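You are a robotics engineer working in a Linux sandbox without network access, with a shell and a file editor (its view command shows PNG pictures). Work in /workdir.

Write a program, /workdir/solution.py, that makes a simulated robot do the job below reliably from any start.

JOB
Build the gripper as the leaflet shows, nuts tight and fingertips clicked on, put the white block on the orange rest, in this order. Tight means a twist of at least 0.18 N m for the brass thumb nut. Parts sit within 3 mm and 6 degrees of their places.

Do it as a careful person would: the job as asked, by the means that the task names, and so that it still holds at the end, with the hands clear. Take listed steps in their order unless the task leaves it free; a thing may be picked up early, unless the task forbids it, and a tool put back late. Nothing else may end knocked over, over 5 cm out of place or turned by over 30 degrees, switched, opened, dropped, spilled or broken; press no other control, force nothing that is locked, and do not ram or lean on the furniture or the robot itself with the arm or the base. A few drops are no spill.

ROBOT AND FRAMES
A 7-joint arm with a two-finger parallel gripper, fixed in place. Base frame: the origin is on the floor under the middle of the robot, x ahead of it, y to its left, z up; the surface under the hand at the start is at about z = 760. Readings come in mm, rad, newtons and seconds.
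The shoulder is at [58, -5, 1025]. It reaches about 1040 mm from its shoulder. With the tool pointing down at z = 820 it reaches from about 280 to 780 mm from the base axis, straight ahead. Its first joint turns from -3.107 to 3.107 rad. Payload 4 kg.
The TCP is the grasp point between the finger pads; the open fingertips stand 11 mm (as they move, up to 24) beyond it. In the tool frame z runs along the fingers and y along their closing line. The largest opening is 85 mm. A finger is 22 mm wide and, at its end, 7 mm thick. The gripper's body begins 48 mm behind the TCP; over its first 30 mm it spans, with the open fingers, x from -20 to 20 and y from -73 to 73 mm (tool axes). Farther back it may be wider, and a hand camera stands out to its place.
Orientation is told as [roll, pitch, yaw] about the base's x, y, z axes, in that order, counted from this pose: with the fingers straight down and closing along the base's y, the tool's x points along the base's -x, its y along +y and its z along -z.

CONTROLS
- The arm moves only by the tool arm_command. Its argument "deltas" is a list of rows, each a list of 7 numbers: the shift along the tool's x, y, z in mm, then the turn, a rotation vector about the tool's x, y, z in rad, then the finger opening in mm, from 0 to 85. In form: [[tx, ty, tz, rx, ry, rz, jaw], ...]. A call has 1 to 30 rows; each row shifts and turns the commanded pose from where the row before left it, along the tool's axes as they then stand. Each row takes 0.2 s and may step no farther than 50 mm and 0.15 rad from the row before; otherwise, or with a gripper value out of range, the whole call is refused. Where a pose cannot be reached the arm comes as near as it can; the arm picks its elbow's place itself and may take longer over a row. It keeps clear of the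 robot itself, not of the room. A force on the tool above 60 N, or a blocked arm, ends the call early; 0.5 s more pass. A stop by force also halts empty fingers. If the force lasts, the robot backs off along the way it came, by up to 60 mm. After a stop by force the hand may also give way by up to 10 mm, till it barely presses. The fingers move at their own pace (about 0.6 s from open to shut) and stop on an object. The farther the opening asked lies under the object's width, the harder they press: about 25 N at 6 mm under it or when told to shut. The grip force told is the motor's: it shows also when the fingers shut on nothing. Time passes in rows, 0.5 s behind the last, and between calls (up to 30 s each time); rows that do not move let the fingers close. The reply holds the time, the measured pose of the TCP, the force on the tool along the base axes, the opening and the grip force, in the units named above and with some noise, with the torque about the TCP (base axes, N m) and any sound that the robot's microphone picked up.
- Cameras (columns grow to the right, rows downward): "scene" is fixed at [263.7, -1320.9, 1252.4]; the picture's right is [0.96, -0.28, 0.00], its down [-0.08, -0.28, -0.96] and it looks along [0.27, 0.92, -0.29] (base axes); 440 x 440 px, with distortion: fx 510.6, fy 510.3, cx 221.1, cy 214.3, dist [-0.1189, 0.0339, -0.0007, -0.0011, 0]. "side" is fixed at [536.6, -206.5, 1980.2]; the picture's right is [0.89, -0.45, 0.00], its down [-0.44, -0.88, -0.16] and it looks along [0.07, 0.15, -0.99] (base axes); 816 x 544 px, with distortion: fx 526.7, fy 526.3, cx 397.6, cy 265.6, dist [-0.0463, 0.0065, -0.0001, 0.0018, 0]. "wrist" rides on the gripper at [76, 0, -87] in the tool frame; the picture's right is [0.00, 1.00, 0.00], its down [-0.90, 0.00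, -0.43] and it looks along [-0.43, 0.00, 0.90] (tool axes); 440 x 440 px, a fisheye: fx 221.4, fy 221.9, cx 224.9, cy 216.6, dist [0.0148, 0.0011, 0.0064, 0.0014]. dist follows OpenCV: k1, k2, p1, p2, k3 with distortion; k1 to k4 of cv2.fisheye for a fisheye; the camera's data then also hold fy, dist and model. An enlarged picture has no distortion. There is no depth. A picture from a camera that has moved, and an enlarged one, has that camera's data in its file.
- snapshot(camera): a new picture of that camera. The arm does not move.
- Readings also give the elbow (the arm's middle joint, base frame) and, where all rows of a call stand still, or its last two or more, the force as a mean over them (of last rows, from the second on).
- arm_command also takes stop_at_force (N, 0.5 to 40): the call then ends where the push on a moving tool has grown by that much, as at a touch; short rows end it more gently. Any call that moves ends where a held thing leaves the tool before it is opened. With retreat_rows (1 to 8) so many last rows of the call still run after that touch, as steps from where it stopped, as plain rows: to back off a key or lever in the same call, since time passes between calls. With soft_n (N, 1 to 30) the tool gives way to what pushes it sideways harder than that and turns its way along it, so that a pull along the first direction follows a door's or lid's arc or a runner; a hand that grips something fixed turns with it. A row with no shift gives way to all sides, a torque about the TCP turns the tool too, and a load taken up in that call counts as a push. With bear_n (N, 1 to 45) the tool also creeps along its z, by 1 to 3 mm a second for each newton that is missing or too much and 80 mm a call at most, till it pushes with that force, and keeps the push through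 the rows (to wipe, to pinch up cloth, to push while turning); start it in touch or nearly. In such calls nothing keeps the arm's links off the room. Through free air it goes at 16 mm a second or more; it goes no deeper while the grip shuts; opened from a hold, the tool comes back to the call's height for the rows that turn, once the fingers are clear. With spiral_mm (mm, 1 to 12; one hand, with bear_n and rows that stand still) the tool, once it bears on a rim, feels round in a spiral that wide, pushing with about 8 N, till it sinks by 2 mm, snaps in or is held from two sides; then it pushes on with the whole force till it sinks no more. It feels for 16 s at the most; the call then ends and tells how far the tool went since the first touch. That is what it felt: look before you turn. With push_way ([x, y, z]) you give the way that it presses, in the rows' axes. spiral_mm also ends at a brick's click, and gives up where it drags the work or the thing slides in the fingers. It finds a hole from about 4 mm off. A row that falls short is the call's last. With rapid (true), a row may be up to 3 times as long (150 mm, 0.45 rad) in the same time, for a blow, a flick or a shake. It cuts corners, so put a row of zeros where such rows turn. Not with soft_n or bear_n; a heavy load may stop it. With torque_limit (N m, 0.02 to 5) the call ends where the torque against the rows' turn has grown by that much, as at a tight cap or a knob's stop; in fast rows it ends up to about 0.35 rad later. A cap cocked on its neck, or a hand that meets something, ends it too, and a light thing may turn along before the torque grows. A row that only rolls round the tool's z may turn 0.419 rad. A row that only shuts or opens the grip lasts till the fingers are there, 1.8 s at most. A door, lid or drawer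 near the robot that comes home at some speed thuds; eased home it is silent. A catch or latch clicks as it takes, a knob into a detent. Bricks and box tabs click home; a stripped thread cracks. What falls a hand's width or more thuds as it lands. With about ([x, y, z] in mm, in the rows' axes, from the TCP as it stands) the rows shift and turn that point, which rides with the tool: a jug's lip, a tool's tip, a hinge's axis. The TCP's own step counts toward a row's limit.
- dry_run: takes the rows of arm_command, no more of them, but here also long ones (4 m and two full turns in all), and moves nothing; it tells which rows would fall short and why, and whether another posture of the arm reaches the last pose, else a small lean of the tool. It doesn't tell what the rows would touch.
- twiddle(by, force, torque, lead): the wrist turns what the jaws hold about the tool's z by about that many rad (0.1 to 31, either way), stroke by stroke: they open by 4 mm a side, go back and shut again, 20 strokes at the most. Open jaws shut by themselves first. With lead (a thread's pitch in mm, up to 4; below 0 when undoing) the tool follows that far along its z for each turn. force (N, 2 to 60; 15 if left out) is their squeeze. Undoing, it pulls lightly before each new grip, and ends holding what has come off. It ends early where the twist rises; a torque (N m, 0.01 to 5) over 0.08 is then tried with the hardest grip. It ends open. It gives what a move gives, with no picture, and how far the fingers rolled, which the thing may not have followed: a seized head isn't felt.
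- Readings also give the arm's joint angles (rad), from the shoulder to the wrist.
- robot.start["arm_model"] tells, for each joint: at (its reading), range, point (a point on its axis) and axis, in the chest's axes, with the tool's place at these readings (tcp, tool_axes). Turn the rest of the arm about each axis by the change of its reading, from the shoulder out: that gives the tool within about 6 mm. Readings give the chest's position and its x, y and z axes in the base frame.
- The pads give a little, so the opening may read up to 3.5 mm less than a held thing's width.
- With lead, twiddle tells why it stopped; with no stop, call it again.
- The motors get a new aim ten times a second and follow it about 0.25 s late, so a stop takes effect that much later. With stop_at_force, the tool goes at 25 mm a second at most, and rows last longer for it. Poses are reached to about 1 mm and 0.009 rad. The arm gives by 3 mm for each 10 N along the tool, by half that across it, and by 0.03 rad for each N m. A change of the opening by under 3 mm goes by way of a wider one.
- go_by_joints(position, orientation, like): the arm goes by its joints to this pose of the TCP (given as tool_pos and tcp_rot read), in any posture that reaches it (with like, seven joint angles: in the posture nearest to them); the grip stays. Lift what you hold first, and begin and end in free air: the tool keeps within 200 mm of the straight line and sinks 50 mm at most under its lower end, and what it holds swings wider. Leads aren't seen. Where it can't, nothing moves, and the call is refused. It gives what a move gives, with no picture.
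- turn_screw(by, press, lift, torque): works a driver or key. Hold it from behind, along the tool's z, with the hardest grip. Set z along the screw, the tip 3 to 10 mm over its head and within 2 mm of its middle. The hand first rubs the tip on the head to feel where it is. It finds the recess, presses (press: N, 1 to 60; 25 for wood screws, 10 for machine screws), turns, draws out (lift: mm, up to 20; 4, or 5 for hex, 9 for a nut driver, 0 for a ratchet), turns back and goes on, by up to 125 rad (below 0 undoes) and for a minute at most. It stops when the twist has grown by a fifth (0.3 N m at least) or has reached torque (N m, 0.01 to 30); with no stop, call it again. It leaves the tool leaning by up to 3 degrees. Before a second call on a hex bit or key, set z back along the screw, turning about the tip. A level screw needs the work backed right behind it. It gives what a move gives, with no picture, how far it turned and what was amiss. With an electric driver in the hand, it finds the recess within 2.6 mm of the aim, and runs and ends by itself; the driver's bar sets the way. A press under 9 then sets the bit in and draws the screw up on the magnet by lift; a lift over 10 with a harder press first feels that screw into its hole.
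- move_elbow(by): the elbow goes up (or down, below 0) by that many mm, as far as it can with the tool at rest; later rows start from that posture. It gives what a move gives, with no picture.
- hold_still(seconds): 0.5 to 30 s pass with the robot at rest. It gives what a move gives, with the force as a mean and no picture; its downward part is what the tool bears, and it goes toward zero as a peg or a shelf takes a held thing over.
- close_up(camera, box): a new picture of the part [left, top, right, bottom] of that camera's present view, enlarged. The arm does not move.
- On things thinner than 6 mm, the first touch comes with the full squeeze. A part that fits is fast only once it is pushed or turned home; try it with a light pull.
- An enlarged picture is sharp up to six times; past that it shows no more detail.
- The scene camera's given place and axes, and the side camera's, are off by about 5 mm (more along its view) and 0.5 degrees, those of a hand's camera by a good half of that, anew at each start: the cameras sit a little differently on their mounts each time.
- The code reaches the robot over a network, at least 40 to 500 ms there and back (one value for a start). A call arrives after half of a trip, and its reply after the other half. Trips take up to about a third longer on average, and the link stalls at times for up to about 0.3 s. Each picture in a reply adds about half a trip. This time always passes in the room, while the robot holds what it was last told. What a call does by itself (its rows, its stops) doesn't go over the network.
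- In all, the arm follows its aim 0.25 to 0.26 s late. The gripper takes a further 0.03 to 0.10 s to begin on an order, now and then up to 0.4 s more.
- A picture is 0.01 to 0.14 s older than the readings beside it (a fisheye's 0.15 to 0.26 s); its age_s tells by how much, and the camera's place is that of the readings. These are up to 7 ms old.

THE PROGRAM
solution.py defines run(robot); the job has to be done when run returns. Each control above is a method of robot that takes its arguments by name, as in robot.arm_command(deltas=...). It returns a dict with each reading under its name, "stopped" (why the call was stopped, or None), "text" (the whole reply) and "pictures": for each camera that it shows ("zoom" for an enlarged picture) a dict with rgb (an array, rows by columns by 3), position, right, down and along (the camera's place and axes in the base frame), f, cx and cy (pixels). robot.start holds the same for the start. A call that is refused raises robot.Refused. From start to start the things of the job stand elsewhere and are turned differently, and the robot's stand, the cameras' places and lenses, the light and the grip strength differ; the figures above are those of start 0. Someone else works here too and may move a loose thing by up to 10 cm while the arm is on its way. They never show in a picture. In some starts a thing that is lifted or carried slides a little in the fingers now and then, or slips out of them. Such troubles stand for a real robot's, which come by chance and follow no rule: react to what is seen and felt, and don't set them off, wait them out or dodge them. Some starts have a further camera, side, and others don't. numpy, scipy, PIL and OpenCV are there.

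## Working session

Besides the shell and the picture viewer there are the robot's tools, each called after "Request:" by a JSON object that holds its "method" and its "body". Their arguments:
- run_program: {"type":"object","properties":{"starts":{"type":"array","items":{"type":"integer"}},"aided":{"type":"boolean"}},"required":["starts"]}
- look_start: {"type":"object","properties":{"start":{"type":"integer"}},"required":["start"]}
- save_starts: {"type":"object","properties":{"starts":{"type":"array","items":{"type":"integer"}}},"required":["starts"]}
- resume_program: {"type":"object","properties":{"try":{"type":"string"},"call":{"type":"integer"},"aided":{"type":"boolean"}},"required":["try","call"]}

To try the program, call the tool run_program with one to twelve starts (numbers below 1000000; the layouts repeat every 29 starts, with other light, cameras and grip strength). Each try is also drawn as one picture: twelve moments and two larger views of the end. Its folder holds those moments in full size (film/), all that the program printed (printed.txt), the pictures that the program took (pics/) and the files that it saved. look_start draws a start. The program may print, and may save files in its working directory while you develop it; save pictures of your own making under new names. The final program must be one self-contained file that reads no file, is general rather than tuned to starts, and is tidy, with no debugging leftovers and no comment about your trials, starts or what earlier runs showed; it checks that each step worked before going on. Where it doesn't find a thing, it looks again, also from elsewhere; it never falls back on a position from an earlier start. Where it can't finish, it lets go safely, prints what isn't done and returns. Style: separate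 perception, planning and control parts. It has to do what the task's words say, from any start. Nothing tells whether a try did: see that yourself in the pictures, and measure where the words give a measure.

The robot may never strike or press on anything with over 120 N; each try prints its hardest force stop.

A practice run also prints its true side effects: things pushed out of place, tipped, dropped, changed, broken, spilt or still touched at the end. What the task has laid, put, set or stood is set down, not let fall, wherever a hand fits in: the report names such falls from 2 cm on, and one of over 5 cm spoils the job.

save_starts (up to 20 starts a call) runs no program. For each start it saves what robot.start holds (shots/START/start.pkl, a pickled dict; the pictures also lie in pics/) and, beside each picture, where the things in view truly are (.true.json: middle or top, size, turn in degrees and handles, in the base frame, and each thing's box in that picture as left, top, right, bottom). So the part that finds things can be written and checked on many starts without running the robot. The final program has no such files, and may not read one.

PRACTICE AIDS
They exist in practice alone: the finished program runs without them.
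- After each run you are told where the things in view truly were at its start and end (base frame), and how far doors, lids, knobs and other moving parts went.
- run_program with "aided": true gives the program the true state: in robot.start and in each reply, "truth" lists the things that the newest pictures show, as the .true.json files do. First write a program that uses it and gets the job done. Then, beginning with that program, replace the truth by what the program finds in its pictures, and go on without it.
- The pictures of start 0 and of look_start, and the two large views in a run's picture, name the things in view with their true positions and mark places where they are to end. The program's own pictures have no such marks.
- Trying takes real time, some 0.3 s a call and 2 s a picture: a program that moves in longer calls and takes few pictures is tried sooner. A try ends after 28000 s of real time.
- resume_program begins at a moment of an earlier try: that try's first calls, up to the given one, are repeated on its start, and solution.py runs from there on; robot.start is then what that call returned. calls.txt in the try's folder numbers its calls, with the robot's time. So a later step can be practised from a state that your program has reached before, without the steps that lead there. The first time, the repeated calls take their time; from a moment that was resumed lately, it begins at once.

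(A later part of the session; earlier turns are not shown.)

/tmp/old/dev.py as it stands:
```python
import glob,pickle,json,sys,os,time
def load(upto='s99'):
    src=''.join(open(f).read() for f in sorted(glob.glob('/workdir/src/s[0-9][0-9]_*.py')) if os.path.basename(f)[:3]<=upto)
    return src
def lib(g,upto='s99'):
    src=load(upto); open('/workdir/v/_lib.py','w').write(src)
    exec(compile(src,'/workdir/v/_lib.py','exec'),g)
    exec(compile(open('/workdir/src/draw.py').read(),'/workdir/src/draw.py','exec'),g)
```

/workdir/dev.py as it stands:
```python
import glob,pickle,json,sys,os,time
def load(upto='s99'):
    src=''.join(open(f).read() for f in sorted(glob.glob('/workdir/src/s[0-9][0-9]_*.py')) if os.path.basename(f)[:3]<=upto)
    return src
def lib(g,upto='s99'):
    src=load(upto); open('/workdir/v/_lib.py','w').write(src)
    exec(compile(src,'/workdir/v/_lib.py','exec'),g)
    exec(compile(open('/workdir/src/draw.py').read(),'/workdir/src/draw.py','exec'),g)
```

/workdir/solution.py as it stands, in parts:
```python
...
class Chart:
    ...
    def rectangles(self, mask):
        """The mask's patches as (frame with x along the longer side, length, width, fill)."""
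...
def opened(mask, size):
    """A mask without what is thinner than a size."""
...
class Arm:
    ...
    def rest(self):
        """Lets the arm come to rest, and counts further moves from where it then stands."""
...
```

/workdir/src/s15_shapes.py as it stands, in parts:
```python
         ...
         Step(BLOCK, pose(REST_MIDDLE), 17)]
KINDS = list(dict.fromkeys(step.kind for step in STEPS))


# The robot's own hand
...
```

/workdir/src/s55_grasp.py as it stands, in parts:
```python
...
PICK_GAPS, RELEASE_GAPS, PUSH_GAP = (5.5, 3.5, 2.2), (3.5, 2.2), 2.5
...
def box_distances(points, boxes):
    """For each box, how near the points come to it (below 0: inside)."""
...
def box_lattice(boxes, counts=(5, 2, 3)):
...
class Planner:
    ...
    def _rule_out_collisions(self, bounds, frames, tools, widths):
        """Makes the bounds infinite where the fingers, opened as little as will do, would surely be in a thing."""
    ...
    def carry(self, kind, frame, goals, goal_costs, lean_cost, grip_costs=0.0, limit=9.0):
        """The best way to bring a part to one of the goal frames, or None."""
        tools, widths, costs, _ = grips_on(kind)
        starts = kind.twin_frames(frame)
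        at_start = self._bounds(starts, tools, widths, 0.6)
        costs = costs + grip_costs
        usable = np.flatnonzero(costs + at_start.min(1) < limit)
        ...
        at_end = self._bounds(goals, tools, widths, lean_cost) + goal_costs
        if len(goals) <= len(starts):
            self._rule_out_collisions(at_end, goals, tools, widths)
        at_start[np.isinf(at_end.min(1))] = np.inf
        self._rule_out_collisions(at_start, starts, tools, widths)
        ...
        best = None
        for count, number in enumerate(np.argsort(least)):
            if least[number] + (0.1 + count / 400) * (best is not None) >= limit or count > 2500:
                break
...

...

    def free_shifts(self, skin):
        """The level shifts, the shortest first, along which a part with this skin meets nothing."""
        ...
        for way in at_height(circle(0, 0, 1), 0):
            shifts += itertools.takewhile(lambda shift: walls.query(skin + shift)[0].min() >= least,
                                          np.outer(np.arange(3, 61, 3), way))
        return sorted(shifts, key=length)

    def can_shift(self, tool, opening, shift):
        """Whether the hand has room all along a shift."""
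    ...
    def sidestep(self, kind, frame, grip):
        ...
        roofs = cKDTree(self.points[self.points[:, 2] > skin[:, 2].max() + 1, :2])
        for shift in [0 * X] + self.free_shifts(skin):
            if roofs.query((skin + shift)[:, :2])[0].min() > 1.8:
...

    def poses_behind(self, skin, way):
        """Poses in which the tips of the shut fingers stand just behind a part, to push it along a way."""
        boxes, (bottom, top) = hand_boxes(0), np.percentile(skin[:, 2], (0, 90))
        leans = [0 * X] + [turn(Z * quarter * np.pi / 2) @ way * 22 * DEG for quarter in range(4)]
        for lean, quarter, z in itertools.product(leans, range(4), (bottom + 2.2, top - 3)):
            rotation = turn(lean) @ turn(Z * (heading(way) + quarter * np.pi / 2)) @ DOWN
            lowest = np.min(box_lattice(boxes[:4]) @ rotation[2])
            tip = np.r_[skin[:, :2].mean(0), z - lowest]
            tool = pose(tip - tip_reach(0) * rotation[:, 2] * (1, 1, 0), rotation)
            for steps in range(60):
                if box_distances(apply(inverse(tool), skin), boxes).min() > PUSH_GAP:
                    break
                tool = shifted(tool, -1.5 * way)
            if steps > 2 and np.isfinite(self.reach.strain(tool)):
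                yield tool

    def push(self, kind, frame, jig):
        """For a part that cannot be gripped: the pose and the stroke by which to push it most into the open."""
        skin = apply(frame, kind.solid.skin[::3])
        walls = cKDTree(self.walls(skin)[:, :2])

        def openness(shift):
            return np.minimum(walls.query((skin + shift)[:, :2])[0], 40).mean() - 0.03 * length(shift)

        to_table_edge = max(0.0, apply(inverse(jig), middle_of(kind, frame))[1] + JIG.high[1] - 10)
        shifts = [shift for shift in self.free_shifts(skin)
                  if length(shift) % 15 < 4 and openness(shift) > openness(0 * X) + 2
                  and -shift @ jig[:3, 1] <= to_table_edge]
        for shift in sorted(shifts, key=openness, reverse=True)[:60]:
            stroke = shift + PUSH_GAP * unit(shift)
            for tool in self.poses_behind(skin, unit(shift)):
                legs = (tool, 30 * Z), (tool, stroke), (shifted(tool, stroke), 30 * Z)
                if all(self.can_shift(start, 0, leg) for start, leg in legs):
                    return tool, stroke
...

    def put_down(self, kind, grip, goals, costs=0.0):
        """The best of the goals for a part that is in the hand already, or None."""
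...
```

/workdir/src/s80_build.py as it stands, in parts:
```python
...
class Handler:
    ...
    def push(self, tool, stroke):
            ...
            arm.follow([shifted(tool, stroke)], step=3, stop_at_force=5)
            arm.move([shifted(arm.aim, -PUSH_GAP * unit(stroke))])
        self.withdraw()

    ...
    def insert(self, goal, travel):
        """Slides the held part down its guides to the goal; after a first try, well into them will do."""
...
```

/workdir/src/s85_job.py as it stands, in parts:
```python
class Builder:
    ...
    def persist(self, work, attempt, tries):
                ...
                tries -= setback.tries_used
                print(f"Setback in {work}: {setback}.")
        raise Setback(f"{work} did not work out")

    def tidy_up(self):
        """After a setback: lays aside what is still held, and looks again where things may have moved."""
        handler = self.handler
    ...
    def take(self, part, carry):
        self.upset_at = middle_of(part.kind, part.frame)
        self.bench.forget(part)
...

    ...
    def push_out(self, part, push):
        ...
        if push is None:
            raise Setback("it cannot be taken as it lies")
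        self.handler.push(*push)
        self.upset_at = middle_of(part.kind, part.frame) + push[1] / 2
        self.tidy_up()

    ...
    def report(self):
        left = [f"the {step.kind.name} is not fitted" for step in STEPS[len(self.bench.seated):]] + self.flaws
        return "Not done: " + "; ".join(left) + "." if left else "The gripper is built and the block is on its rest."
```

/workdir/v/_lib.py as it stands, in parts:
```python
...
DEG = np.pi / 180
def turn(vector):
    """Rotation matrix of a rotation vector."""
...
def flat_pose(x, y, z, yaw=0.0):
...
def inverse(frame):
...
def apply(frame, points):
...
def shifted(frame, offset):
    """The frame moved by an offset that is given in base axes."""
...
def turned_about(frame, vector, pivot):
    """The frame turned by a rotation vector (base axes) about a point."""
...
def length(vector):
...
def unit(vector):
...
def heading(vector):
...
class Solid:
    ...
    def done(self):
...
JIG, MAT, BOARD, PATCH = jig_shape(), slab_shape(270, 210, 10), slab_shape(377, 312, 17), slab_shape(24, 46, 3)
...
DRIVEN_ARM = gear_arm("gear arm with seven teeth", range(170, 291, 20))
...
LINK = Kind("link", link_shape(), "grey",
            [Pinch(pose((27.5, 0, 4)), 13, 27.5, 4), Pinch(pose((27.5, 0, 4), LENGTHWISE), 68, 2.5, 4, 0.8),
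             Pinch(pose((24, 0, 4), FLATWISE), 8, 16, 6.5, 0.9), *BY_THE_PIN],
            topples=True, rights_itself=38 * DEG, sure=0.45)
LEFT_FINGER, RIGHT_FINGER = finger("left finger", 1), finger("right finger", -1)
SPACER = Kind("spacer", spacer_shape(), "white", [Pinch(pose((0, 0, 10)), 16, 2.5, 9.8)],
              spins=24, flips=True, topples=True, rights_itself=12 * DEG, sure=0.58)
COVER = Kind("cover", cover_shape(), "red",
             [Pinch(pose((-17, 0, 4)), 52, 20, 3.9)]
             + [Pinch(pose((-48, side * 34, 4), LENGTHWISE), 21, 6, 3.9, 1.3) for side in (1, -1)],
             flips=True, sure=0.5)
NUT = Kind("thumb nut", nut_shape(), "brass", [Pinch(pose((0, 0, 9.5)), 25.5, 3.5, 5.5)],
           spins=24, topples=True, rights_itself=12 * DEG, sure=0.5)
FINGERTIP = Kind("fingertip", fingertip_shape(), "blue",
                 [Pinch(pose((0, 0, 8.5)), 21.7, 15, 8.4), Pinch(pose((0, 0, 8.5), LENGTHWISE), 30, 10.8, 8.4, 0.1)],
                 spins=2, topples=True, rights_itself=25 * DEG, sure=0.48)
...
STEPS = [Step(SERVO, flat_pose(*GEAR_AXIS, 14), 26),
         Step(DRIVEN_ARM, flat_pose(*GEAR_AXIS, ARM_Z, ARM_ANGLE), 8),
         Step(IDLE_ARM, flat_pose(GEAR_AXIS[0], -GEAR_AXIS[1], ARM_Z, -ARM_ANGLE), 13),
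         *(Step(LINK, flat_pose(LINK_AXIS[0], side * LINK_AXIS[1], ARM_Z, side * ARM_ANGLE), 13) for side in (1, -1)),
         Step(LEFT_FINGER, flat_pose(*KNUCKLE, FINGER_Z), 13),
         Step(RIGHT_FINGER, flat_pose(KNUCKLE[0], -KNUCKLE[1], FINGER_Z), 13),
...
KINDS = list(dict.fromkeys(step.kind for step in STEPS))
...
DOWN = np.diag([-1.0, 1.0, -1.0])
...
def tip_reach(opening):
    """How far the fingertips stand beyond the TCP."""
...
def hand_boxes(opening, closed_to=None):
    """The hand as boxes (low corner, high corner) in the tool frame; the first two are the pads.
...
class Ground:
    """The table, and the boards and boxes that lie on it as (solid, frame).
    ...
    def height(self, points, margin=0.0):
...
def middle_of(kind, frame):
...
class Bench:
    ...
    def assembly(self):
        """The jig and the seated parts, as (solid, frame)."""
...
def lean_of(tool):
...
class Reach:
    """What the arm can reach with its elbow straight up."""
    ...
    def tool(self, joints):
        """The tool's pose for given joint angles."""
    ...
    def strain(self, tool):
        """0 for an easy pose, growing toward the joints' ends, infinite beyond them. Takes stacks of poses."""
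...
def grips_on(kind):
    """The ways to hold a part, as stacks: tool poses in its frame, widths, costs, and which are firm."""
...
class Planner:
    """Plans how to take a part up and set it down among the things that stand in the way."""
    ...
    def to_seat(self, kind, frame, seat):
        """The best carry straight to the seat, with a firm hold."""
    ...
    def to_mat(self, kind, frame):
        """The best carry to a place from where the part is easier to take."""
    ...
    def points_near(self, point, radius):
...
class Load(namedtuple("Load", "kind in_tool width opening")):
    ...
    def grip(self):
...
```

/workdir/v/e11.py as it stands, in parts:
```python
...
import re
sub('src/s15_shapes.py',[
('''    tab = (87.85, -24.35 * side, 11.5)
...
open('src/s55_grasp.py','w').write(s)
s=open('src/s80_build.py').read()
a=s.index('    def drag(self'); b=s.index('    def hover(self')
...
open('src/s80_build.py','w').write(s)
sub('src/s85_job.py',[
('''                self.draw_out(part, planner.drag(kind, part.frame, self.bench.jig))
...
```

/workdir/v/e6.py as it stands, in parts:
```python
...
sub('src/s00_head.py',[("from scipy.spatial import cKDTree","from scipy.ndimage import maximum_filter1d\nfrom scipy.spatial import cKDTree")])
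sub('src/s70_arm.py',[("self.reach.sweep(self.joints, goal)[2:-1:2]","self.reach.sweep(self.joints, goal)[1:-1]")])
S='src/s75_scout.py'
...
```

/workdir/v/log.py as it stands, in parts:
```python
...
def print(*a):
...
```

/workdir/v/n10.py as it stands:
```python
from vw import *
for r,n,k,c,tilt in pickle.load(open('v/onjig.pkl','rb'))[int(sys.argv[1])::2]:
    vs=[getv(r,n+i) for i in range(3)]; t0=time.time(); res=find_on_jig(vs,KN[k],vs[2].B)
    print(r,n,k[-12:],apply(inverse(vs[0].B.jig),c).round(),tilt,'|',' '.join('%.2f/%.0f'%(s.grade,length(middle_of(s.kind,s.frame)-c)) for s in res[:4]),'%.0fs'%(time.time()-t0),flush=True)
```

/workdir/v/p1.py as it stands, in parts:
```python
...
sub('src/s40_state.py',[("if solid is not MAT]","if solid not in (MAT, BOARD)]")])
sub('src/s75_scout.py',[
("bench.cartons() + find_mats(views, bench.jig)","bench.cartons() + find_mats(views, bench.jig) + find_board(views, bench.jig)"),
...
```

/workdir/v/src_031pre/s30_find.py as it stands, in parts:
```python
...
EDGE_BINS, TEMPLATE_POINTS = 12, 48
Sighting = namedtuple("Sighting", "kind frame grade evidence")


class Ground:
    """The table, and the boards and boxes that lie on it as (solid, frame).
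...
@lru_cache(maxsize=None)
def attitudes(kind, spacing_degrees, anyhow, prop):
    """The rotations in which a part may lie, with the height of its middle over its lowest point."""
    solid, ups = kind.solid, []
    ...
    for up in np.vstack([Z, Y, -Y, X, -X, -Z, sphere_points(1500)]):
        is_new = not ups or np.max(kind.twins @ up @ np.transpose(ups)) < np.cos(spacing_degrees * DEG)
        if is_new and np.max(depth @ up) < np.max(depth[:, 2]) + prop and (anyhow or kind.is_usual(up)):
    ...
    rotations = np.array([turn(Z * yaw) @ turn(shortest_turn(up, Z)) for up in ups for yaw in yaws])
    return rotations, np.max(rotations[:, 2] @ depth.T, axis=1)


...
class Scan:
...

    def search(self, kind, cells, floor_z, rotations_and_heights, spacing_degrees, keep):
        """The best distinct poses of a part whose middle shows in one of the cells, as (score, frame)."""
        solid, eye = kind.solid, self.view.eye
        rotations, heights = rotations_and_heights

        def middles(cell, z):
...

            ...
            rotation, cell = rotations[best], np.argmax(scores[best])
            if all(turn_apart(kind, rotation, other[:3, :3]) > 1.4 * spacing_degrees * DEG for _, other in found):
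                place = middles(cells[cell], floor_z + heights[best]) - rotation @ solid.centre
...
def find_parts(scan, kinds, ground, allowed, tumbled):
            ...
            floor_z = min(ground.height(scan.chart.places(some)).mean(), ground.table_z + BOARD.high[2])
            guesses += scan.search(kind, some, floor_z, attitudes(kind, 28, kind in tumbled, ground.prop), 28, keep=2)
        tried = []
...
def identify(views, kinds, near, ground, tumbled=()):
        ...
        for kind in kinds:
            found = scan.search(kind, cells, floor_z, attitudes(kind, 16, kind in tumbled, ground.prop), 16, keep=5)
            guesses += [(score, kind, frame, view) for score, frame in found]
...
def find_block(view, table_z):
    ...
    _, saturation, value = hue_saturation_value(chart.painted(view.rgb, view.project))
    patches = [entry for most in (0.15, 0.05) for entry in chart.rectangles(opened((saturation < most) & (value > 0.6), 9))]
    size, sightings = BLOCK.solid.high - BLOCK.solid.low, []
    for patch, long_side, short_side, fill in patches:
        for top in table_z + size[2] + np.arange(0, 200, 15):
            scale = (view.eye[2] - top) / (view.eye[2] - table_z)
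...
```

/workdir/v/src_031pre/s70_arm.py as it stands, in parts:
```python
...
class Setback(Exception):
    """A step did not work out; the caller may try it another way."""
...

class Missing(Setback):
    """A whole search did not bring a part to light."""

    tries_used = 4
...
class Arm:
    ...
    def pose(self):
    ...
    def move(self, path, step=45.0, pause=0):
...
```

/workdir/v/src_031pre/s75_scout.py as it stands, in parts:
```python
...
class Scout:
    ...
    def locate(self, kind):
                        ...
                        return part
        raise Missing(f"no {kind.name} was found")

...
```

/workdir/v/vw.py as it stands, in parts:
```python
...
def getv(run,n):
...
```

```bash
cd /workdir; cat > v/c4.py <<'EOF'
import dev; from dev import *
if os.environ.get('OLD'):
    src=''.join(open(f).read() for f in sorted(glob.glob('/workdir/v/src_031pre/s[0-9][0-9]_*.py'))); exec(src,globals())
else: dev.lib(globals())
P={}; [P.update(pickle.load(open('v/poses_%s.pkl'%a,'rb'))) for a in 'ab']
KN={k.name:k for k in KINDS}
for k in KINDS: grips_on(k)
for s in map(int,sys.argv[1:]):
    D=P[s]; jig=D['jig']; R=Reach(pickle.load(open('shots/%d/start.pkl'%s,'rb')))
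    g=Ground(jig[2,3]); g.slabs=[(MAT,f) for f in D['slabs']]
    loose=[(KN[n],f,t) for n,f,t in D['parts']]; done=[(JIG,jig)]; out=[]; t00=time.time()
    for st in STEPS[:-1]:
        c=[e for e in loose if e[0] is st.kind]
        if c:
            k,f,t=c[0]; loose=[e for e in loose if e is not c[0]]
            if k is FINGERTIP and f[2,2]<-.5: f=turned_about(f,f[:3,0]*np.pi,middle_of(k,f))
            t0=time.time(); pl=Planner(R,g,done+[(e[0].solid,e[1]) for e in loose])
            cy=pl.to_seat(k,f,jig@st.seat); c2=None
            if not cy or cy.cost>2.2: c2=pl.to_mat(k,f)
            out.append('%s%s/%.0fs'%('%.2f'%cy.cost if cy else '-','m%.2f'%c2.cost if c2 else '',time.time()-t0))
        done.append((st.kind.solid,jig@st.seat))
    print(s,' '.join(out),'%.0f'%(time.time()-t00))
EOF
(OLD=1 ./py v/c4.py 1 2 3 6 7 8 > /tmp/o1.txt) & ./py v/c4.py 1 2 3 6 7 8 > /tmp/o2.txt; wait; cat /tmp/o1.txt /tmp/o2.txt
```

```text
1 0.41/1s 0.41/0s 0.44/0s -m0.38/1s 1.08/1s 0.68/0s 0.80/0s 0.01/0s 0.01/0s 0.57/0s 0.15/0s 0.02/0s 0.02/0s 0.01/0s 5
2 0.41/1s 0.41/0s 0.41/0s -m0.68/1s 1.60/0s 0.92/1s 0.68/0s 0.01/0s 0.20/0s 0.50/0s 2.13/0s 0.49/0s 0.01/0s 0.01/0s 5
3 0.41/1s 0.41/0s 0.45/0s -m2.03/1s 1.23/2s 0.68/0s 0.68/0s 0.01/0s 0.50/0s 1.14/0s 0.02/0s 0.01/0s 0.24/3s 8
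6 -m0.79/0s 1.21/0s 0.41/0s 1.52/1s 1.23/2s 3.17m2.72/1s -m3.38/2s 0.01/0s 0.01/0s 0.50/0s 0.02/0s 1.76/0s 0.01/0s 0.01/0s 6
7 0.41/1s -m3.61/1s 0.41/0s 1.23/0s 1.08/0s 0.68/0s 0.80/0s 0.01/0s 0.01/0s 0.50/0s 1.91/0s 1.25/0s 0.10/0s 0.05/0s 3
8 0.41/1s 0.84/0s 0.41/0s 1.08/0s 1.08/0s 0.68/0s 0.91/0s 0.02/0s 0.01/0s 0.84/1s 0.62/0s 0.02/0s 0.01/0s 0.01/0s 4
1 0.17/0s 0.41/0s 0.44/0s -m0.38/1s 1.08/0s 0.68/0s 0.68/0s 0.01/1s 0.01/0s 0.57/0s 0.15/0s 0.02/0s 0.02/0s 0.01/0s 5
2 0.17/0s 0.41/0s 0.41/0s -m0.68/1s 1.60/0s 0.68/0s 0.68/0s 0.01/0s 0.20/0s 0.50/0s 2.13/0s 0.49/0s 0.01/0s 0.01/0s 4
3 0.17/0s 0.41/0s 0.45/0s -m2.03/1s 1.23/1s 0.68/0s 0.68/0s 0.01/0s 0.50/0s 1.14/0s 0.02/0s 0.01/0s 0.24/3s 6
6 -m0.79/0s 1.21/0s 0.41/0s 1.26/0s 1.23/0s 3.17m2.72/1s -m3.38/2s 0.01/0s 0.01/0s 0.50/0s 0.02/0s 1.76/0s 0.01/0s 0.01/0s 5
7 0.17/0s -m3.61/1s 0.41/0s 1.23/0s 1.08/0s 0.68/0s 0.80/0s 0.01/1s 0.01/0s 0.50/0s 1.91/0s 1.25/0s 0.10/0s 0.05/0s 3
8 0.17/0s 0.84/0s 0.41/0s 1.08/0s 1.08/0s 0.68/0s 0.91/0s 0.02/0s 0.01/0s 0.84/0s 0.62/0s 0.02/0s 0.01/0s 0.01/0s 3
```

```bash
cd /workdir; for f in runs/029*/log.txt runs/030*/log.txt; do awk '/^STEP 0/{p=1} /^STEP 1 /{p=0} p&&/to_seat/' $f | tail -1; done | cut -c1-70; cat > v/c5.py <<'EOF'
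import dev; from dev import *
if os.environ.get('OLD'):
    src=''.join(open(f).read() for f in sorted(glob.glob('/workdir/v/src_031pre/s[0-9][0-9]_*.py'))); exec(src,globals())
else: dev.lib(globals())
np.set_printoptions(precision=1,suppress=True,linewidth=200)
P={}; [P.update(pickle.load(open('v/poses_%s.pkl'%a,'rb'))) for a in 'ab']
KN={k.name:k for k in KINDS}
for s in (1,2):
    D=P[s]; jig=D['jig']; R=Reach(pickle.load(open('shots/%d/start.pkl'%s,'rb')))
    g=Ground(jig[2,3]); g.slabs=[(MAT,f) for f in D['slabs']]
    loose=[(KN[n],f,t) for n,f,t in D['parts']]; done=[(JIG,jig)]
    for i,st in enumerate(STEPS[:7]):
        k,f,t=[e for e in loose if e[0] is st.kind][0]; loose=[e for e in loose if e[1] is not f]
        if i in (0,5,6):
            cy=Planner(R,g,done+[(e[0].solid,e[1]) for e in loose]).to_seat(k,f,jig@st.seat)
            print(k.name,'%.2f'%cy.cost,cy.grip.width,'tip',apply(cy.grip.tool,Z*tip_reach(cy.grip.width)),'z',cy.grip.tool[:3,2],cy.end.opening,'%.2f'%cy.end.cost)
        done.append((st.kind.solid,jig@st.seat))
EOF
OLD=1 ./py v/c5.py; ./py v/c5.py
```

```text
  to_seat 1.4(g0.1 s0.2 e1.1) w20 o31/27 lean 17/7 3s
  to_seat 0.4(g-0.0 s0.0 e0.4) w20 o31/27 lean 0/0 2s
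  to_seat 0.4(g-0.0 s0.0 e0.4) w20 o31/27 lean 0/0 3s
  to_seat 0.4(g-0.0 s0.0 e0.4) w20 o31/27 lean 0/0 3s
  to_seat 0.4(g-0.0 s0.0 e0.4) w20 o31/27 lean 0/0 1s
  to_seat 1.6(g0.1 s0.4 e1.1) w20 o31/27 lean 8/8 4s
  to_seat 0.4(g-0.0 s0.0 e0.4) w20 o31/27 lean 0/0 1s
  to_seat 0.4(g-0.0 s0.0 e0.4) w20 o31/27 lean 0/0 1s
  to_seat 0.4(g-0.0 s0.0 e0.4) w20 o31/27 lean 0/0 3s
  to_seat None
  to_seat 0.4(g-0.0 s0.0 e0.4) w20 o31/27 lean 0/0 2s
  to_seat 0.6(g-0.0 s0.2 e0.4) w20 o31/27 lean 19/0 2s
  to_seat 0.5(g-0.0 s0.1 e0.4) w20 o31/27 lean 0/0 2s
  to_seat 0.4(g-0.0 s0.0 e0.4) w20 o31/27 lean 0/0 2s
  to_seat 0.4(g-0.0 s0.0 e0.4) w20 o31/27 lean 0/0 4s
  to_seat 0.4(g-0.0 s0.0 e0.4) w20 o31/27 lean 0/0 3s
  to_seat 1.0(g0.2 s0.3 e0.4) w20 o31/27 lean 0/0 5s
  to_seat 0.4(g-0.0 s0.0 e0.4) w20 o31/27 lean 0/0 3s
  to_seat 0.4(g-0.0 s0.0 e0.4) w20 o31/27 lean 0/0 1s
  to_seat 0.4(g-0.0 s0.0 e0.4) w20 o31/27 lean 0/0 3s
  to_seat 0.4(g-0.0 s0.0 e0.4) w20 o31/27 lean 0/0 1s
  to_seat 0.4(g-0.0 s0.0 e0.4) w20 o31/27 lean 0/0 2s
  to_seat 0.4(g-0.0 s0.0 e0.4) w20 o31/27 lean 0/0 3s
  to_seat 0.4(g-0.0 s0.0 e0.4) w20 o31/27 lean 0/0 2s
servo 0.41 19.6 tip [-10.    0.   27.5] z [ 0.  0. -1.] 26.6 0.43
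left finger 0.68 15.0 tip [15.8 -4.5  2.5] z [ 0.  0. -1.] 22.0 0.05
right finger 0.80 15.0 tip [45.9 15.4  1.5] z [ 0.  0. -1.] 22.0 0.02
servo 0.41 19.6 tip [-10.    0.   27.5] z [ 0.  0. -1.] 26.6 0.43
left finger 0.92 15.0 tip [12.9 -3.6  1.5] z [ 0.  0. -1.] 22.0 0.44
right finger 0.68 15.0 tip [15.8  4.5  2.5] z [ 0.  0. -1.] 22.0 0.05
servo 0.17 19.6 tip [-10.    0.   29.5] z [ 0.  0. -1.] 26.6 0.00
left finger 0.68 15.0 tip [15.8 -4.5  2.5] z [ 0.  0. -1.] 22.0 0.05
right finger 0.68 15.0 tip [15.8  4.5  2.5] z [ 0.  0. -1.] 22.0 0.05
servo 0.17 19.6 tip [-10.    0.   29.5] z [ 0.  0. -1.] 26.6 0.00
left finger 0.68 15.0 tip [15.8 -4.5  2.5] z [ 0.  0. -1.] 22.0 0.05
right finger 0.68 15.0 tip [15.8  4.5  2.5] z [ 0.  0. -1.] 22.0 0.05
```

```bash
cd /workdir; sed -i 's|(0.1 + count / 400)|(0.25 + count / 400)|' src/s55_grasp.py; ./py v/c5.py; cat > v/n15.py <<'EOF'
from vw import *
import time
r='030_start47'; v=getv(r,132); B=v.B; J=B.jig
R=Reach(pickle.load(open('/workdir/runs/'+r+'/state0.pkl','rb'))['start'])
B.ground.slabs=[s for s in B.ground.slabs if s[0] is MAT]+[(BOARD,J@flat_pose(0,110+156,0,0))]
print([apply(inverse(J),f[:3,3]) for s,f in B.ground.slabs])
B.seated=B.seated[:1]
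P=Planner(R,B.ground,B.assembly())
cases=[(LEFT_FINGER,flat_pose(-40,100,0,0.25),5),(DRIVEN_ARM,flat_pose(-40,92,0,0.0),1),(LINK,flat_pose(-40,102,0,0.0),3),(LINK,flat_pose(60,-8,8,0.0),3),(SPACER,flat_pose(70,0,8,0.0),7),(NUT,flat_pose(-80,-20,8,0.0),10),(NUT,flat_pose(-100,-42,8,0.0),10),(FINGERTIP,flat_pose(82,0,8,0.0),12),(LINK,flat_pose(-110,-45,8,0.0),3),(COVER,flat_pose(100,45,8,0.0),9)]
for k,f,i in cases[int(sys.argv[1])::2]:
    f=J@f
    t=time.time(); a=P.to_seat(k,f,J@STEPS[i].seat); b=P.to_mat(k,f); t1=time.time(); c=P.push(k,f,J)
    print(k.name[:12],apply(inverse(J),middle_of(k,f)),a and round(a.cost,1),b and round(b.cost,1),'%.0fs'%(t1-t),c and (apply(inverse(J)@c[0],Z*tip_reach(0)),'%.0f'%(lean_of(c[0])/DEG),J[:3,:3].T@c[1]),'%.0fs'%(time.time()-t1),flush=True)
EOF
./py v/n15.py 0 > /tmp/o1.txt 2>&1 & sleep 1; ./py v/n15.py 1 > /tmp/o2.txt 2>&1; wait; cat /tmp/o1.txt /tmp/o2.txt
```

```text
servo 0.41 19.6 tip [-10.    0.   27.5] z [ 0.  0. -1.] 26.6 0.43
left finger 0.81 15.0 tip [ 45.9 -15.4   1.5] z [ 0.  0. -1.] 22.0 0.03
right finger 0.80 15.0 tip [45.9 15.4  1.5] z [ 0.  0. -1.] 22.0 0.02
servo 0.41 19.6 tip [-10.    0.   27.5] z [ 0.  0. -1.] 26.6 0.43
left finger 0.81 15.0 tip [ 45.9 -15.4   1.5] z [ 0.  0. -1.] 22.0 0.03
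right finger 0.80 15.0 tip [45.9 15.4  1.5] z [ 0.  0. -1.] 22.0 0.02
[array([321.2,  12.9,  -0. ]), array([-311. ,  -41.4,   -0. ]), array([ -0., 266.,   0.])]
left finger [ 10.3 100.3   8.4] None 3.1 3s None 0s
link [-12.5 102.   10.5] None 1.5 2s None 13s
spacer [70. -0. 18.] None None 142s None 29s
thumb nut [-100.   -42.    15.5] None None 2s None 28s
link [-82.5 -45.   18.5] None None 4s None 14s
[array([321.2,  12.9,  -0. ]), array([-311. ,  -41.4,   -0. ]), array([ -0., 266.,   0.])]
gear arm wit [-19.   89.8  10.5] None 2.2 4s None 0s
link [87.5 -8.  18.5] None None 13s None 11s
thumb nut [-80.  -20.   15.5] None None 2s None 15s
fingertip [82.   0.  16.5] None None 175s None 42s
cover [90.7 45.  12. ] None 2.8 2s None 77s
```

```bash
cd /workdir; cat > v/e14.py <<'EOF'
import sys; sys.path.insert(0,'/workdir/v'); from ed import *
sub('src/s55_grasp.py',[("(0.25 + count / 400)","(0.1 + count / 400)"),("count > 2500","count > 1500"),
('''        if len(goals) <= len(starts):
            self._rule_out_collisions(at_end, goals, tools, widths)
''','')])
s=open('src/s55_grasp.py').read()
a=s.index('    def poses_behind(self'); b=s.index('    def put_down(self')
s=s[:a]+'''    def poses_behind(self, skin, way):
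        """Poses in which the tips of the shut fingers stand just behind a part, to push it along a way."""
        boxes, (bottom, top) = hand_boxes(0), np.percentile(skin[:, 2], (0, 90))
        leans = [0 * X, 22 * way, -22 * way] + [degrees * np.cross(way, Z) for degrees in (25, 45, 60)]
        for lean, quarter, z in itertools.product(leans, range(4), (bottom + 2.2, top - 3)):
            rotation = turn(lean * DEG) @ turn(Z * (heading(way) + quarter * np.pi / 2)) @ DOWN
            tool = pose(np.r_[skin[:, :2].mean(0) - tip_reach(0) * rotation[:2, 2],
                              z - np.min(box_lattice(boxes[:4]) @ rotation[2])], rotation)
            if np.isfinite(self.reach.strain(tool)):
                while (room := box_distances(apply(inverse(tool), skin), boxes[:4]).min()) < PUSH_GAP:
                    tool = shifted(tool, (room - PUSH_GAP - 0.3) * way)
                yield tool

    def push(self, kind, frame, jig):
        """For a part that cannot be gripped: the pose and the stroke by which to push it most into the open."""
        skin = apply(frame, kind.solid.skin[::3])
        walls = cKDTree(self.walls(skin)[:, :2])

        def openness(shift):
            return np.minimum(walls.query((skin + shift)[:, :2])[0], 40).mean() - 0.03 * length(shift)

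        to_table_edge = max(0.0, apply(inverse(jig), middle_of(kind, frame))[1] + JIG.high[1] - 10)
        shifts = [shift for shift in self.free_shifts(skin, 15)
                  if openness(shift) > openness(0 * X) + 1 and -shift @ jig[:3, 1] <= to_table_edge]
        for shift in sorted(shifts, key=openness, reverse=True):
            way = unit(shift)
            for tool, run_up in itertools.product(self.poses_behind(skin, way), (0, 20, 40)):
                start, stroke = shifted(tool, -run_up * way), shift + (run_up + PUSH_GAP) * way
                if self.can_shift(shifted(start, stroke), 0, -stroke) and self.can_shift(start, 0, 70 * Z):
                    return start, stroke
        return None

'''+s[b:]
open('src/s55_grasp.py','w').write(s)
sub('src/s55_grasp.py',[("def free_shifts(self, skin):","def free_shifts(self, skin, step):"),
('''            shifts += itertools.takewhile(lambda shift: walls.query(skin + shift)[0].min() >= least,
                                          np.outer(np.arange(3, 61, 3), way))
''','''            free = itertools.takewhile(lambda distance: walls.query(skin + distance * way)[0].min() >= least,
                                       range(3, 61, 3))
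            shifts += [distance * way for distance in free if distance % step == 0]
'''),("[0 * X] + self.free_shifts(skin):","[0 * X] + self.free_shifts(skin, 3):")])
sub('src/s80_build.py',[('''            arm.move([shifted(arm.aim, -PUSH_GAP * unit(stroke))])
''','''            arm.move([tool], step=6)
''')])
sub('src/s70_arm.py',[('''class Missing(Setback):
    """A whole search did not bring a part to light."""
''','''class Impasse(Setback):
    """A whole search did not bring a part to light, or a way to take it."""
''')])
sub('src/s75_scout.py',[("raise Missing(","raise Impasse(")])
sub('src/s85_job.py',[('raise Setback("it cannot be taken as it lies")','raise Impasse("it cannot be taken as it lies")'),
("self.upset_at = middle_of(part.kind, part.frame) + push[1] / 2","self.upset_at = middle_of(part.kind, part.frame)")])
EOF
python v/e14.py; sed -i 's/a=P.to_seat(k,f,J@STEPS\[i\].seat); b=P.to_mat(k,f);/a=b=None;/' v/n15.py; ./py v/c5.py; ./py v/n15.py 0 > /tmp/o1.txt 2>&1 & sleep 1; ./py v/n15.py 1 > /tmp/o2.txt 2>&1; wait; cat /tmp/o1.txt /tmp/o2.txt; ./py v/n13.py
```

```text
servo 0.41 19.6 tip [-10.    0.   27.5] z [ 0.  0. -1.] 26.6 0.43
left finger 0.68 15.0 tip [15.8 -4.5  2.5] z [ 0.  0. -1.] 22.0 0.05
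right finger 0.80 15.0 tip [45.9 15.4  1.5] z [ 0.  0. -1.] 22.0 0.02
servo 0.41 19.6 tip [-10.    0.   27.5] z [ 0.  0. -1.] 26.6 0.43
left finger 0.92 15.0 tip [12.9 -3.6  1.5] z [ 0.  0. -1.] 22.0 0.44
right finger 0.68 15.0 tip [15.8  4.5  2.5] z [ 0.  0. -1.] 22.0 0.05
[array([321.2,  12.9,  -0. ]), array([-311. ,  -41.4,   -0. ]), array([ -0., 266.,   0.])]
left finger [ 10.3 100.3   8.4] None None 0s None 2s
link [-12.5 102.   10.5] None None 0s (array([ -6.3, 102. ,  15.8]), '22', array([31.6, -7.6, -0. ])) 5s
spacer [70. -0. 18.] None None 0s None 57s
thumb nut [-100.   -42.    15.5] None None 0s None 57s
link [-82.5 -45.   18.5] None None 0s None 42s
[array([321.2,  12.9,  -0. ]), array([-311. ,  -41.4,   -0. ]), array([ -0., 266.,   0.])]
gear arm wit [-19.   89.8  10.5] None None 0s None 0s
link [87.5 -8.  18.5] None None 0s None 18s
thumb nut [-80.  -20.   15.5] None None 0s None 32s
fingertip [82.   0.  16.5] None None 0s None 71s
cover [90.7 45.  12. ] None None 0s (array([23.4, 59.4, 14.4]), '22', array([ 60.7, -14.7,  -0. ])) 68s
None 9.131751537322998
(np.float64(3.7011669198026995), np.float64(7.8), array([0.3, 0.7, 0.7])) 16.219700574874878
(array([[ -0.6,   0.8,   0. , 103.7],
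       [  0.8,   0.6,   0. , -30.7],
       [  0. ,   0. ,  -1. ,  87.3],
       [  0. ,   0. ,   0. ,   1. ]]), array([ 30.8, -36.2,  -0. ])) 1.1664230823516846
[(np.float64(0.31), array([ 1.6,  0.9, -7.6]), np.float64(6.171628850117927))] 20.171242475509644
```

```bash
cd /workdir; cat > v/e15.py <<'EOF'
import sys; sys.path.insert(0,'/workdir/v'); from ed import *
s=open('src/s55_grasp.py').read()
a=s.index('    def poses_behind(self'); b=s.index('    def push(self')
s=s[:a]+'''    def poses_behind(self, skin, way):
        """Poses in which the tips of the shut fingers stand just behind a part, to push it along a way."""
        tips, (bottom, top) = hand_boxes(0)[:4], np.percentile(skin[:, 2], (0, 90))
        leans = [0 * X, 22 * way, -22 * way] + [degrees * np.cross(way, Z) for degrees in (25, 45, 60)]
        for lean, quarter, z in itertools.product(leans, range(4), (bottom + 2.2, top - 3)):
            rotation = turn(lean * DEG) @ turn(Z * (heading(way) + quarter * np.pi / 2)) @ DOWN
            tool = pose(np.r_[skin[:, :2].mean(0) - tip_reach(0) * rotation[:2, 2] - 80 * way[:2],
                              z - np.min(box_lattice(tips) @ rotation[2])], rotation)
            for _ in range(12):
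                room = box_distances(apply(inverse(tool), skin), tips).min()
                tool = shifted(tool, room * way)
            if room < 0.3 and np.isfinite(self.reach.strain(tool)):
                yield shifted(tool, -PUSH_GAP * way)

'''+s[b:]
open('src/s55_grasp.py','w').write(s)
EOF
python v/e15.py; sed -i 's/(SPACER,flat_pose(70,0,8,0.0),7)/(SPACER,flat_pose(97,0,8,0.0),7)/; s/(FINGERTIP,flat_pose(82,0,8,0.0),12)/(FINGERTIP,flat_pose(97,8,8,0.0),12)/' v/n15.py; ./py v/n15.py 0 > /tmp/o1.txt 2>&1 & sleep 1; ./py v/n15.py 1 > /tmp/o2.txt 2>&1; wait; cat /tmp/o1.txt /tmp/o2.txt
```

```text
[array([321.2,  12.9,  -0. ]), array([-311. ,  -41.4,   -0. ]), array([ -0., 266.,   0.])]
left finger [ 10.3 100.3   8.4] None None 0s None 1s
link [-12.5 102.   10.5] None None 0s None 8s
spacer [97. -0. 18.] None None 0s None 77s
thumb nut [-100.   -42.    15.5] None None 0s None 64s
link [-82.5 -45.   18.5] None None 0s None 29s
[array([321.2,  12.9,  -0. ]), array([-311. ,  -41.4,   -0. ]), array([ -0., 266.,   0.])]
gear arm wit [-19.   89.8  10.5] None None 0s None 0s
link [87.5 -8.  18.5] None None 0s None 14s
thumb nut [-80.  -20.   15.5] None None 0s None 31s
fingertip [97.   8.  16.5] None None 0s None 50s
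cover [90.7 45.  12. ] None None 0s (array([29.9, 57.8, 14.4]), '22', array([ 60.7, -14.7,  -0. ])) 48s
```

```bash
cd /workdir; cat > v/n16.py <<'EOF'
exec(open('v/n15.py').read().split('cases=')[0])
k=SPACER; f=J@flat_pose(97,0,8,0); skin=apply(f,k.solid.skin[::3])
print([ (J[:3,:3].T@s).round() for s in P.free_shifts(skin,60)])
for sgn in (1,-1):
  way=sgn*J[:3,1]
  for tool in P.poses_behind(skin,way):
    if lean_of(tool)<0.6: continue
    L=inverse(J)@tool
    res=[]
    for d in (-40,-20,0,15,30,45):
        t=shifted(tool,d*way); b=hand_boxes(0); lat=apply(t,box_lattice(b)); room=box_distances(apply(inverse(t),P.points_near(t[:3,3],200)),b)
        res.append('%.0f:%d/%.0f'%(room.min(),room.argmin(),(lat[...,2]-P.ground.height(lat)).min()))
    print(sgn,apply(L,Z*tip_reach(0)),'%.0f'%(lean_of(tool)/DEG),L[:3,0],res)
EOF
./py v/n16.py
```

```text
[array([321.2,  12.9,  -0. ]), array([-311. ,  -41.4,   -0. ]), array([ -0., 266.,   0.])]
[array([ 17., -58.,  -0.]), array([-5., 60.,  0.]), array([-29.,  53.,   0.]), array([-31., -51.,  -0.]), array([-20., -57.,  -0.]), array([  5., -60.,  -0.]), array([ 29., -53.,  -0.]), array([ 39., -46.,  -0.]), array([50., 34.,  0.]), array([41., 43.,  0.]), array([-17.,  58.,   0.]), array([ -8., -59.,  -0.]), array([ 48., -37.,  -0.]), array([31., 51.,  0.]), array([20., 57.,  0.]), array([ 8., 59.,  0.])]
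-1 [97.7 16.4 18.2] 45 [ 0.   0.7 -0.7] ['3:1/5', '2:1/5', '3:1/5', '1:7/5', '-10:7/5', '-12:7/5']
-1 [97.7  5.6 32.6] 45 [ 0.   0.7 -0.7] ['17:1/20', '13:5/20', '4:5/20', '-5:5/20', '-8:5/20', '-8:5/25']
-1 [97.7 15.1 15.4] 45 [-1.  0. -0.] ['2:2/-7', '3:0/-7', '2:0/10', '-6:5/10', '-8:5/10', '-9:7/10']
-1 [97.7  8.5 29.8] 45 [-1.  0. -0.] ['17:2/7', '17:2/7', '6:5/24', '-5:5/24', '-8:5/24', '-9:6/24']
-1 [97.7 15.1 15.4] 45 [ 1. -0.  0.] ['2:3/-7', '3:1/-7', '2:1/10', '-6:4/10', '-8:4/10', '-9:6/10']
-1 [97.7  8.5 29.8] 45 [ 1. -0.  0.] ['17:3/7', '17:3/7', '6:4/24', '-5:4/24', '-8:4/24', '-9:7/24']
```

```bash
cd /workdir; python - <<'EOF'
import sys; sys.path.insert(0,'/workdir/v'); from ed import *
sub('src/s55_grasp.py',[("for degrees in (25, 45, 60)]","for degrees in (22, 45)]"),("(0, 20, 40)):","(0, 25)):")])
EOF
./mk; awk 'length>120{print FILENAME": "FNR": "length}' src/s[0-9]*.py; python -m pyflakes solution.py 2>&1 | head; python - <<'EOF'
import ast,re,collections
s=open('/workdir/solution.py').read(); t=ast.parse(s)
names=[n.name for n in ast.walk(t) if isinstance(n,(ast.FunctionDef,ast.ClassDef))]
for n in t.body:
    if isinstance(n,ast.Assign):
        for x in ast.walk(n.targets[0]):
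            if isinstance(x,ast.Name): names.append(x.id)
for n in ast.walk(t):
    if isinstance(n,ast.Attribute) and isinstance(n.ctx,ast.Store): names.append(n.attr)
    if isinstance(n,(ast.Import,ast.ImportFrom)): names+= [a.asname or a.name for a in n.names]
print([n for n in set(names) if len(re.findall(r'\b'+n+r'\b',s))<2])
# unused locals
for f in ast.walk(t):
    if isinstance(f,ast.FunctionDef):
        st={x.id for x in ast.walk(f) if isinstance(x,ast.Name) and isinstance(x.ctx,ast.Store)}|{a.arg for a in f.args.args}
        ld={x.id for x in ast.walk(f) if isinstance(x,ast.Name) and isinstance(x.ctx,ast.Load)}
        u=st-ld-{'_','self'}
        if u: print(f.name,u)
EOF
```

```text
2609 solution.py
src/s30_find.py: 406: 124
python3.13: No module named pyflakes
['KINDS', 'run']
```

```bash
cd /workdir; cat > v/e16.py <<'EOF'
import sys; sys.path.insert(0,'/workdir/v'); from ed import *
sub('src/s15_shapes.py',[("KINDS = list(dict.fromkeys(step.kind for step in STEPS))\n","")])
open('src/draw.py','a').write("\nKINDS = list(dict.fromkeys(step.kind for step in STEPS))\n")
sub('src/s30_find.py',[
('''    patches = [entry for most in (0.15, 0.05) for entry in chart.rectangles(opened((saturation < most) & (value > 0.6), 9))]
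''','''    masks = [opened((saturation < most) & (value > 0.6), 9) for most in (0.15, 0.05)]
'''),
("    for patch, long_side, short_side, fill in patches:\n","    for patch, long_side, short_side, fill in itertools.chain(*map(chart.rectangles, masks)):\n"),
('''    def search(self, kind, cells, floor_z, rotations_and_heights, spacing_degrees, keep):
''','''    def search(self, kind, cells, floor_z, choices, keep):
'''),
('''        rotations, heights = rotations_and_heights
''','''        rotations, heights, spacing = choices
'''),
("> 1.4 * spacing_degrees * DEG for _, other in found","> 1.4 * spacing for _, other in found"),
("attitudes(kind, 28, kind in tumbled, ground.prop), 28, keep=2)","attitudes(kind, 28 * DEG, kind in tumbled, ground.prop), keep=2)"),
("attitudes(kind, 16, kind in tumbled, ground.prop), 16, keep=5)","attitudes(kind, 16 * DEG, kind in tumbled, ground.prop), keep=5)"),
("def attitudes(kind, spacing_degrees, anyhow, prop):","def attitudes(kind, spacing, anyhow, prop):"),
('''    """The rotations in which a part may lie, with the height of its middle over its lowest point."""''',
 '''    """The ways in which a part may lie, about an angle apart: the usual ones, or anyhow."""'''),
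("< np.cos(spacing_degrees * DEG)","< np.cos(spacing)"),
("    return rotations, np.max(rotations[:, 2] @ depth.T, axis=1)","    return Attitudes(rotations, np.max(rotations[:, 2] @ depth.T, axis=1), spacing)"),
('''Sighting = namedtuple("Sighting", "kind frame grade evidence")
''','''Sighting = namedtuple("Sighting", "kind frame grade evidence")
# Rotations of a part, each with the height of the part's middle over its lowest point.
Attitudes = namedtuple("Attitudes", "rotations heights spacing")
''')])
sub('src/s85_job.py',[
('''        left = [f"the {step.kind.name} is not fitted" for step in STEPS[len(self.bench.seated):]] + self.flaws
        return "Not done: " + "; ".join(left) + "." if left else "The gripper is built and the block is on its rest."
''','''        left = ", ".join(step.kind.name for step in STEPS[len(self.bench.seated):])
        faults = self.flaws + ([f"still to be fitted: {left}"] if left else [])
        return f"Not done: {'; '.join(faults)}." if faults else "The gripper is built and the block is on its rest."
'''),
('''                print(f"Setback in {work}: {setback}.")
''','''                print(f"Setback in {work}: {setback}.")
            except (ValueError, IndexError, cv2.error) as error:
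                tries -= 1
                print(f"Setback in {work}: the pictures or readings could not be used ({error}).")
''')])
EOF
python v/e16.py; ./mk; awk 'length>120{print FILENAME": "FNR": "length}' src/s[0-9]*.py; grep -n "^def run" -B4 solution.py; grep -n "^# ====" -B3 solution.py | head -80
```

```text
2614 solution.py
2602-        faults = self.flaws + ([f"still to be fitted: {left}"] if left else [])
2603-        return f"Not done: {'; '.join(faults)}." if faults else "The gripper is built and the block is on its rest."
2604-
2605-
2606:def run(robot):
16-from scipy.spatial import cKDTree
17-from scipy.spatial.transform import Rotation
18-
19:# ======================================================================================
20-# Geometry helpers
21:# ======================================================================================
--
115-    return np.column_stack([np.cross(y_axis, z_axis), y_axis, z_axis])
116-
117-
118:# ======================================================================================
119-# Shapes
120:# ======================================================================================
--
513-    return hand.done()
514-
515-
516:# ======================================================================================
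517-# Perception: pictures and the fit of a shape to their edges
518:# ======================================================================================
--
679-    return frame
680-
681-
682:# ======================================================================================
683-# Perception: the jig and the camera's mount
684:# ======================================================================================
--
816-
817-
818-
819:# ======================================================================================
820-# Perception: finding the loose parts
821:# ======================================================================================
--
1370-    sightings = [judged(views, kind, fit_pose(views, kind.solid, guess.frame, 7)) for guess in guesses]
1371-    return distinct(sighting for sighting in sightings if sighting.grade > 0.28 and bench.is_possible(sighting))
1372-
1373:# ======================================================================================
1374-# Planning: reach and paths
1375:# ======================================================================================
--
1508-        return [self.raised(shifted(tool, Z * (height - tool[2, 3])), height) for tool, height in zip(tools, heights)]
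1509-
1510-
1511:# ======================================================================================
1512-# Planning: grasps
1513:# ======================================================================================
--
1822-        bounds = self._bounds(goals, grip.tool[None], np.array([grip.width]), 0.8)[0] + costs
1823-        return self.best_station(kind, goals, bounds, grip, RELEASE_GAPS, np.inf)
1824-
1825:# ======================================================================================
1826-# Control: the arm and its camera
1827:# ======================================================================================
```

```bash
cd /workdir; ./py v/n10.py 0 > /tmp/o1.txt 2>&1 & sleep 2; cd /workdir; ./py v/n10.py 1 > /tmp/o2.txt 2>&1; wait; cat /tmp/o1.txt /tmp/o2.txt
```

```text
029_start28 145 spacer [117.  65.  19.] 0 | 0.55/1 0.42/98 4s
030_start35 67 link [-127.  -21.   51.] 0 | 0.54/2 0.39/65 0.35/111 0.32/57 24s
030_start40 106 spacer [110.  72.  19.] 0 | 0.56/1 0.42/238 0.36/90 0.34/105 5s
030_start42 151 spacer [ 63. -73.  19.] 0 | 0.63/1 0.29/150 3s
030_start44 233 fingertip [ 34. -60.  18.] 0 | 0.48/2 5s
030_start47 106 left finger [100.  70.  18.] 0 | 0.65/3 25s
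029_start7 103 cover [-66.  26.  65.] 9 | 0.74/0 4s
030_start40 64 left finger [67. 64. 18.] 0 | 0.77/1 0.37/69 0.31/185 27s
030_start42 111 right finger [ 29. -33.  69.] 0 | 0.68/2 23s
030_start44 125 cover [96. 59. 13.] 0 | 0.59/2 1s
030_start45 88 right finger [ 29. -32.  76.] 24 | 0.72/1 0.31/142 19s
030_start47 130 right finger [ 99. -29.  47.] 47 | 0.31/8 13s
```

```bash
cd /workdir; cat > mk <<'EOF'
#!/bin/bash
# mk script.py : dev solution = lib + script ;  mk : final solution
cd /workdir
python - <<'PY'
import glob
open('solution.py','w').write('\n\n\n'.join(open(f).read().strip('\n') for f in sorted(glob.glob('src/s[0-9][0-9]_*.py')))+'\n')
PY
if [ -n "$1" ]; then (echo; echo "import pickle,sys,os,time"; cat src/draw.py "$@") >> solution.py; fi
python -m py_compile solution.py && wc -l solution.py
EOF
mv v/NONUT v/NONUT.off; mv v/DROP v/DROP.off; ./mk v/log.py; python -c "import solution"; rm -rf v/src_031pre; cp -r src v/src_031; df -h /workdir | tail -1; du -sh runs
```

```text
2756 solution.py
/dev/vda        252G  7.3G   74G   9% /
5.7G	runs
```

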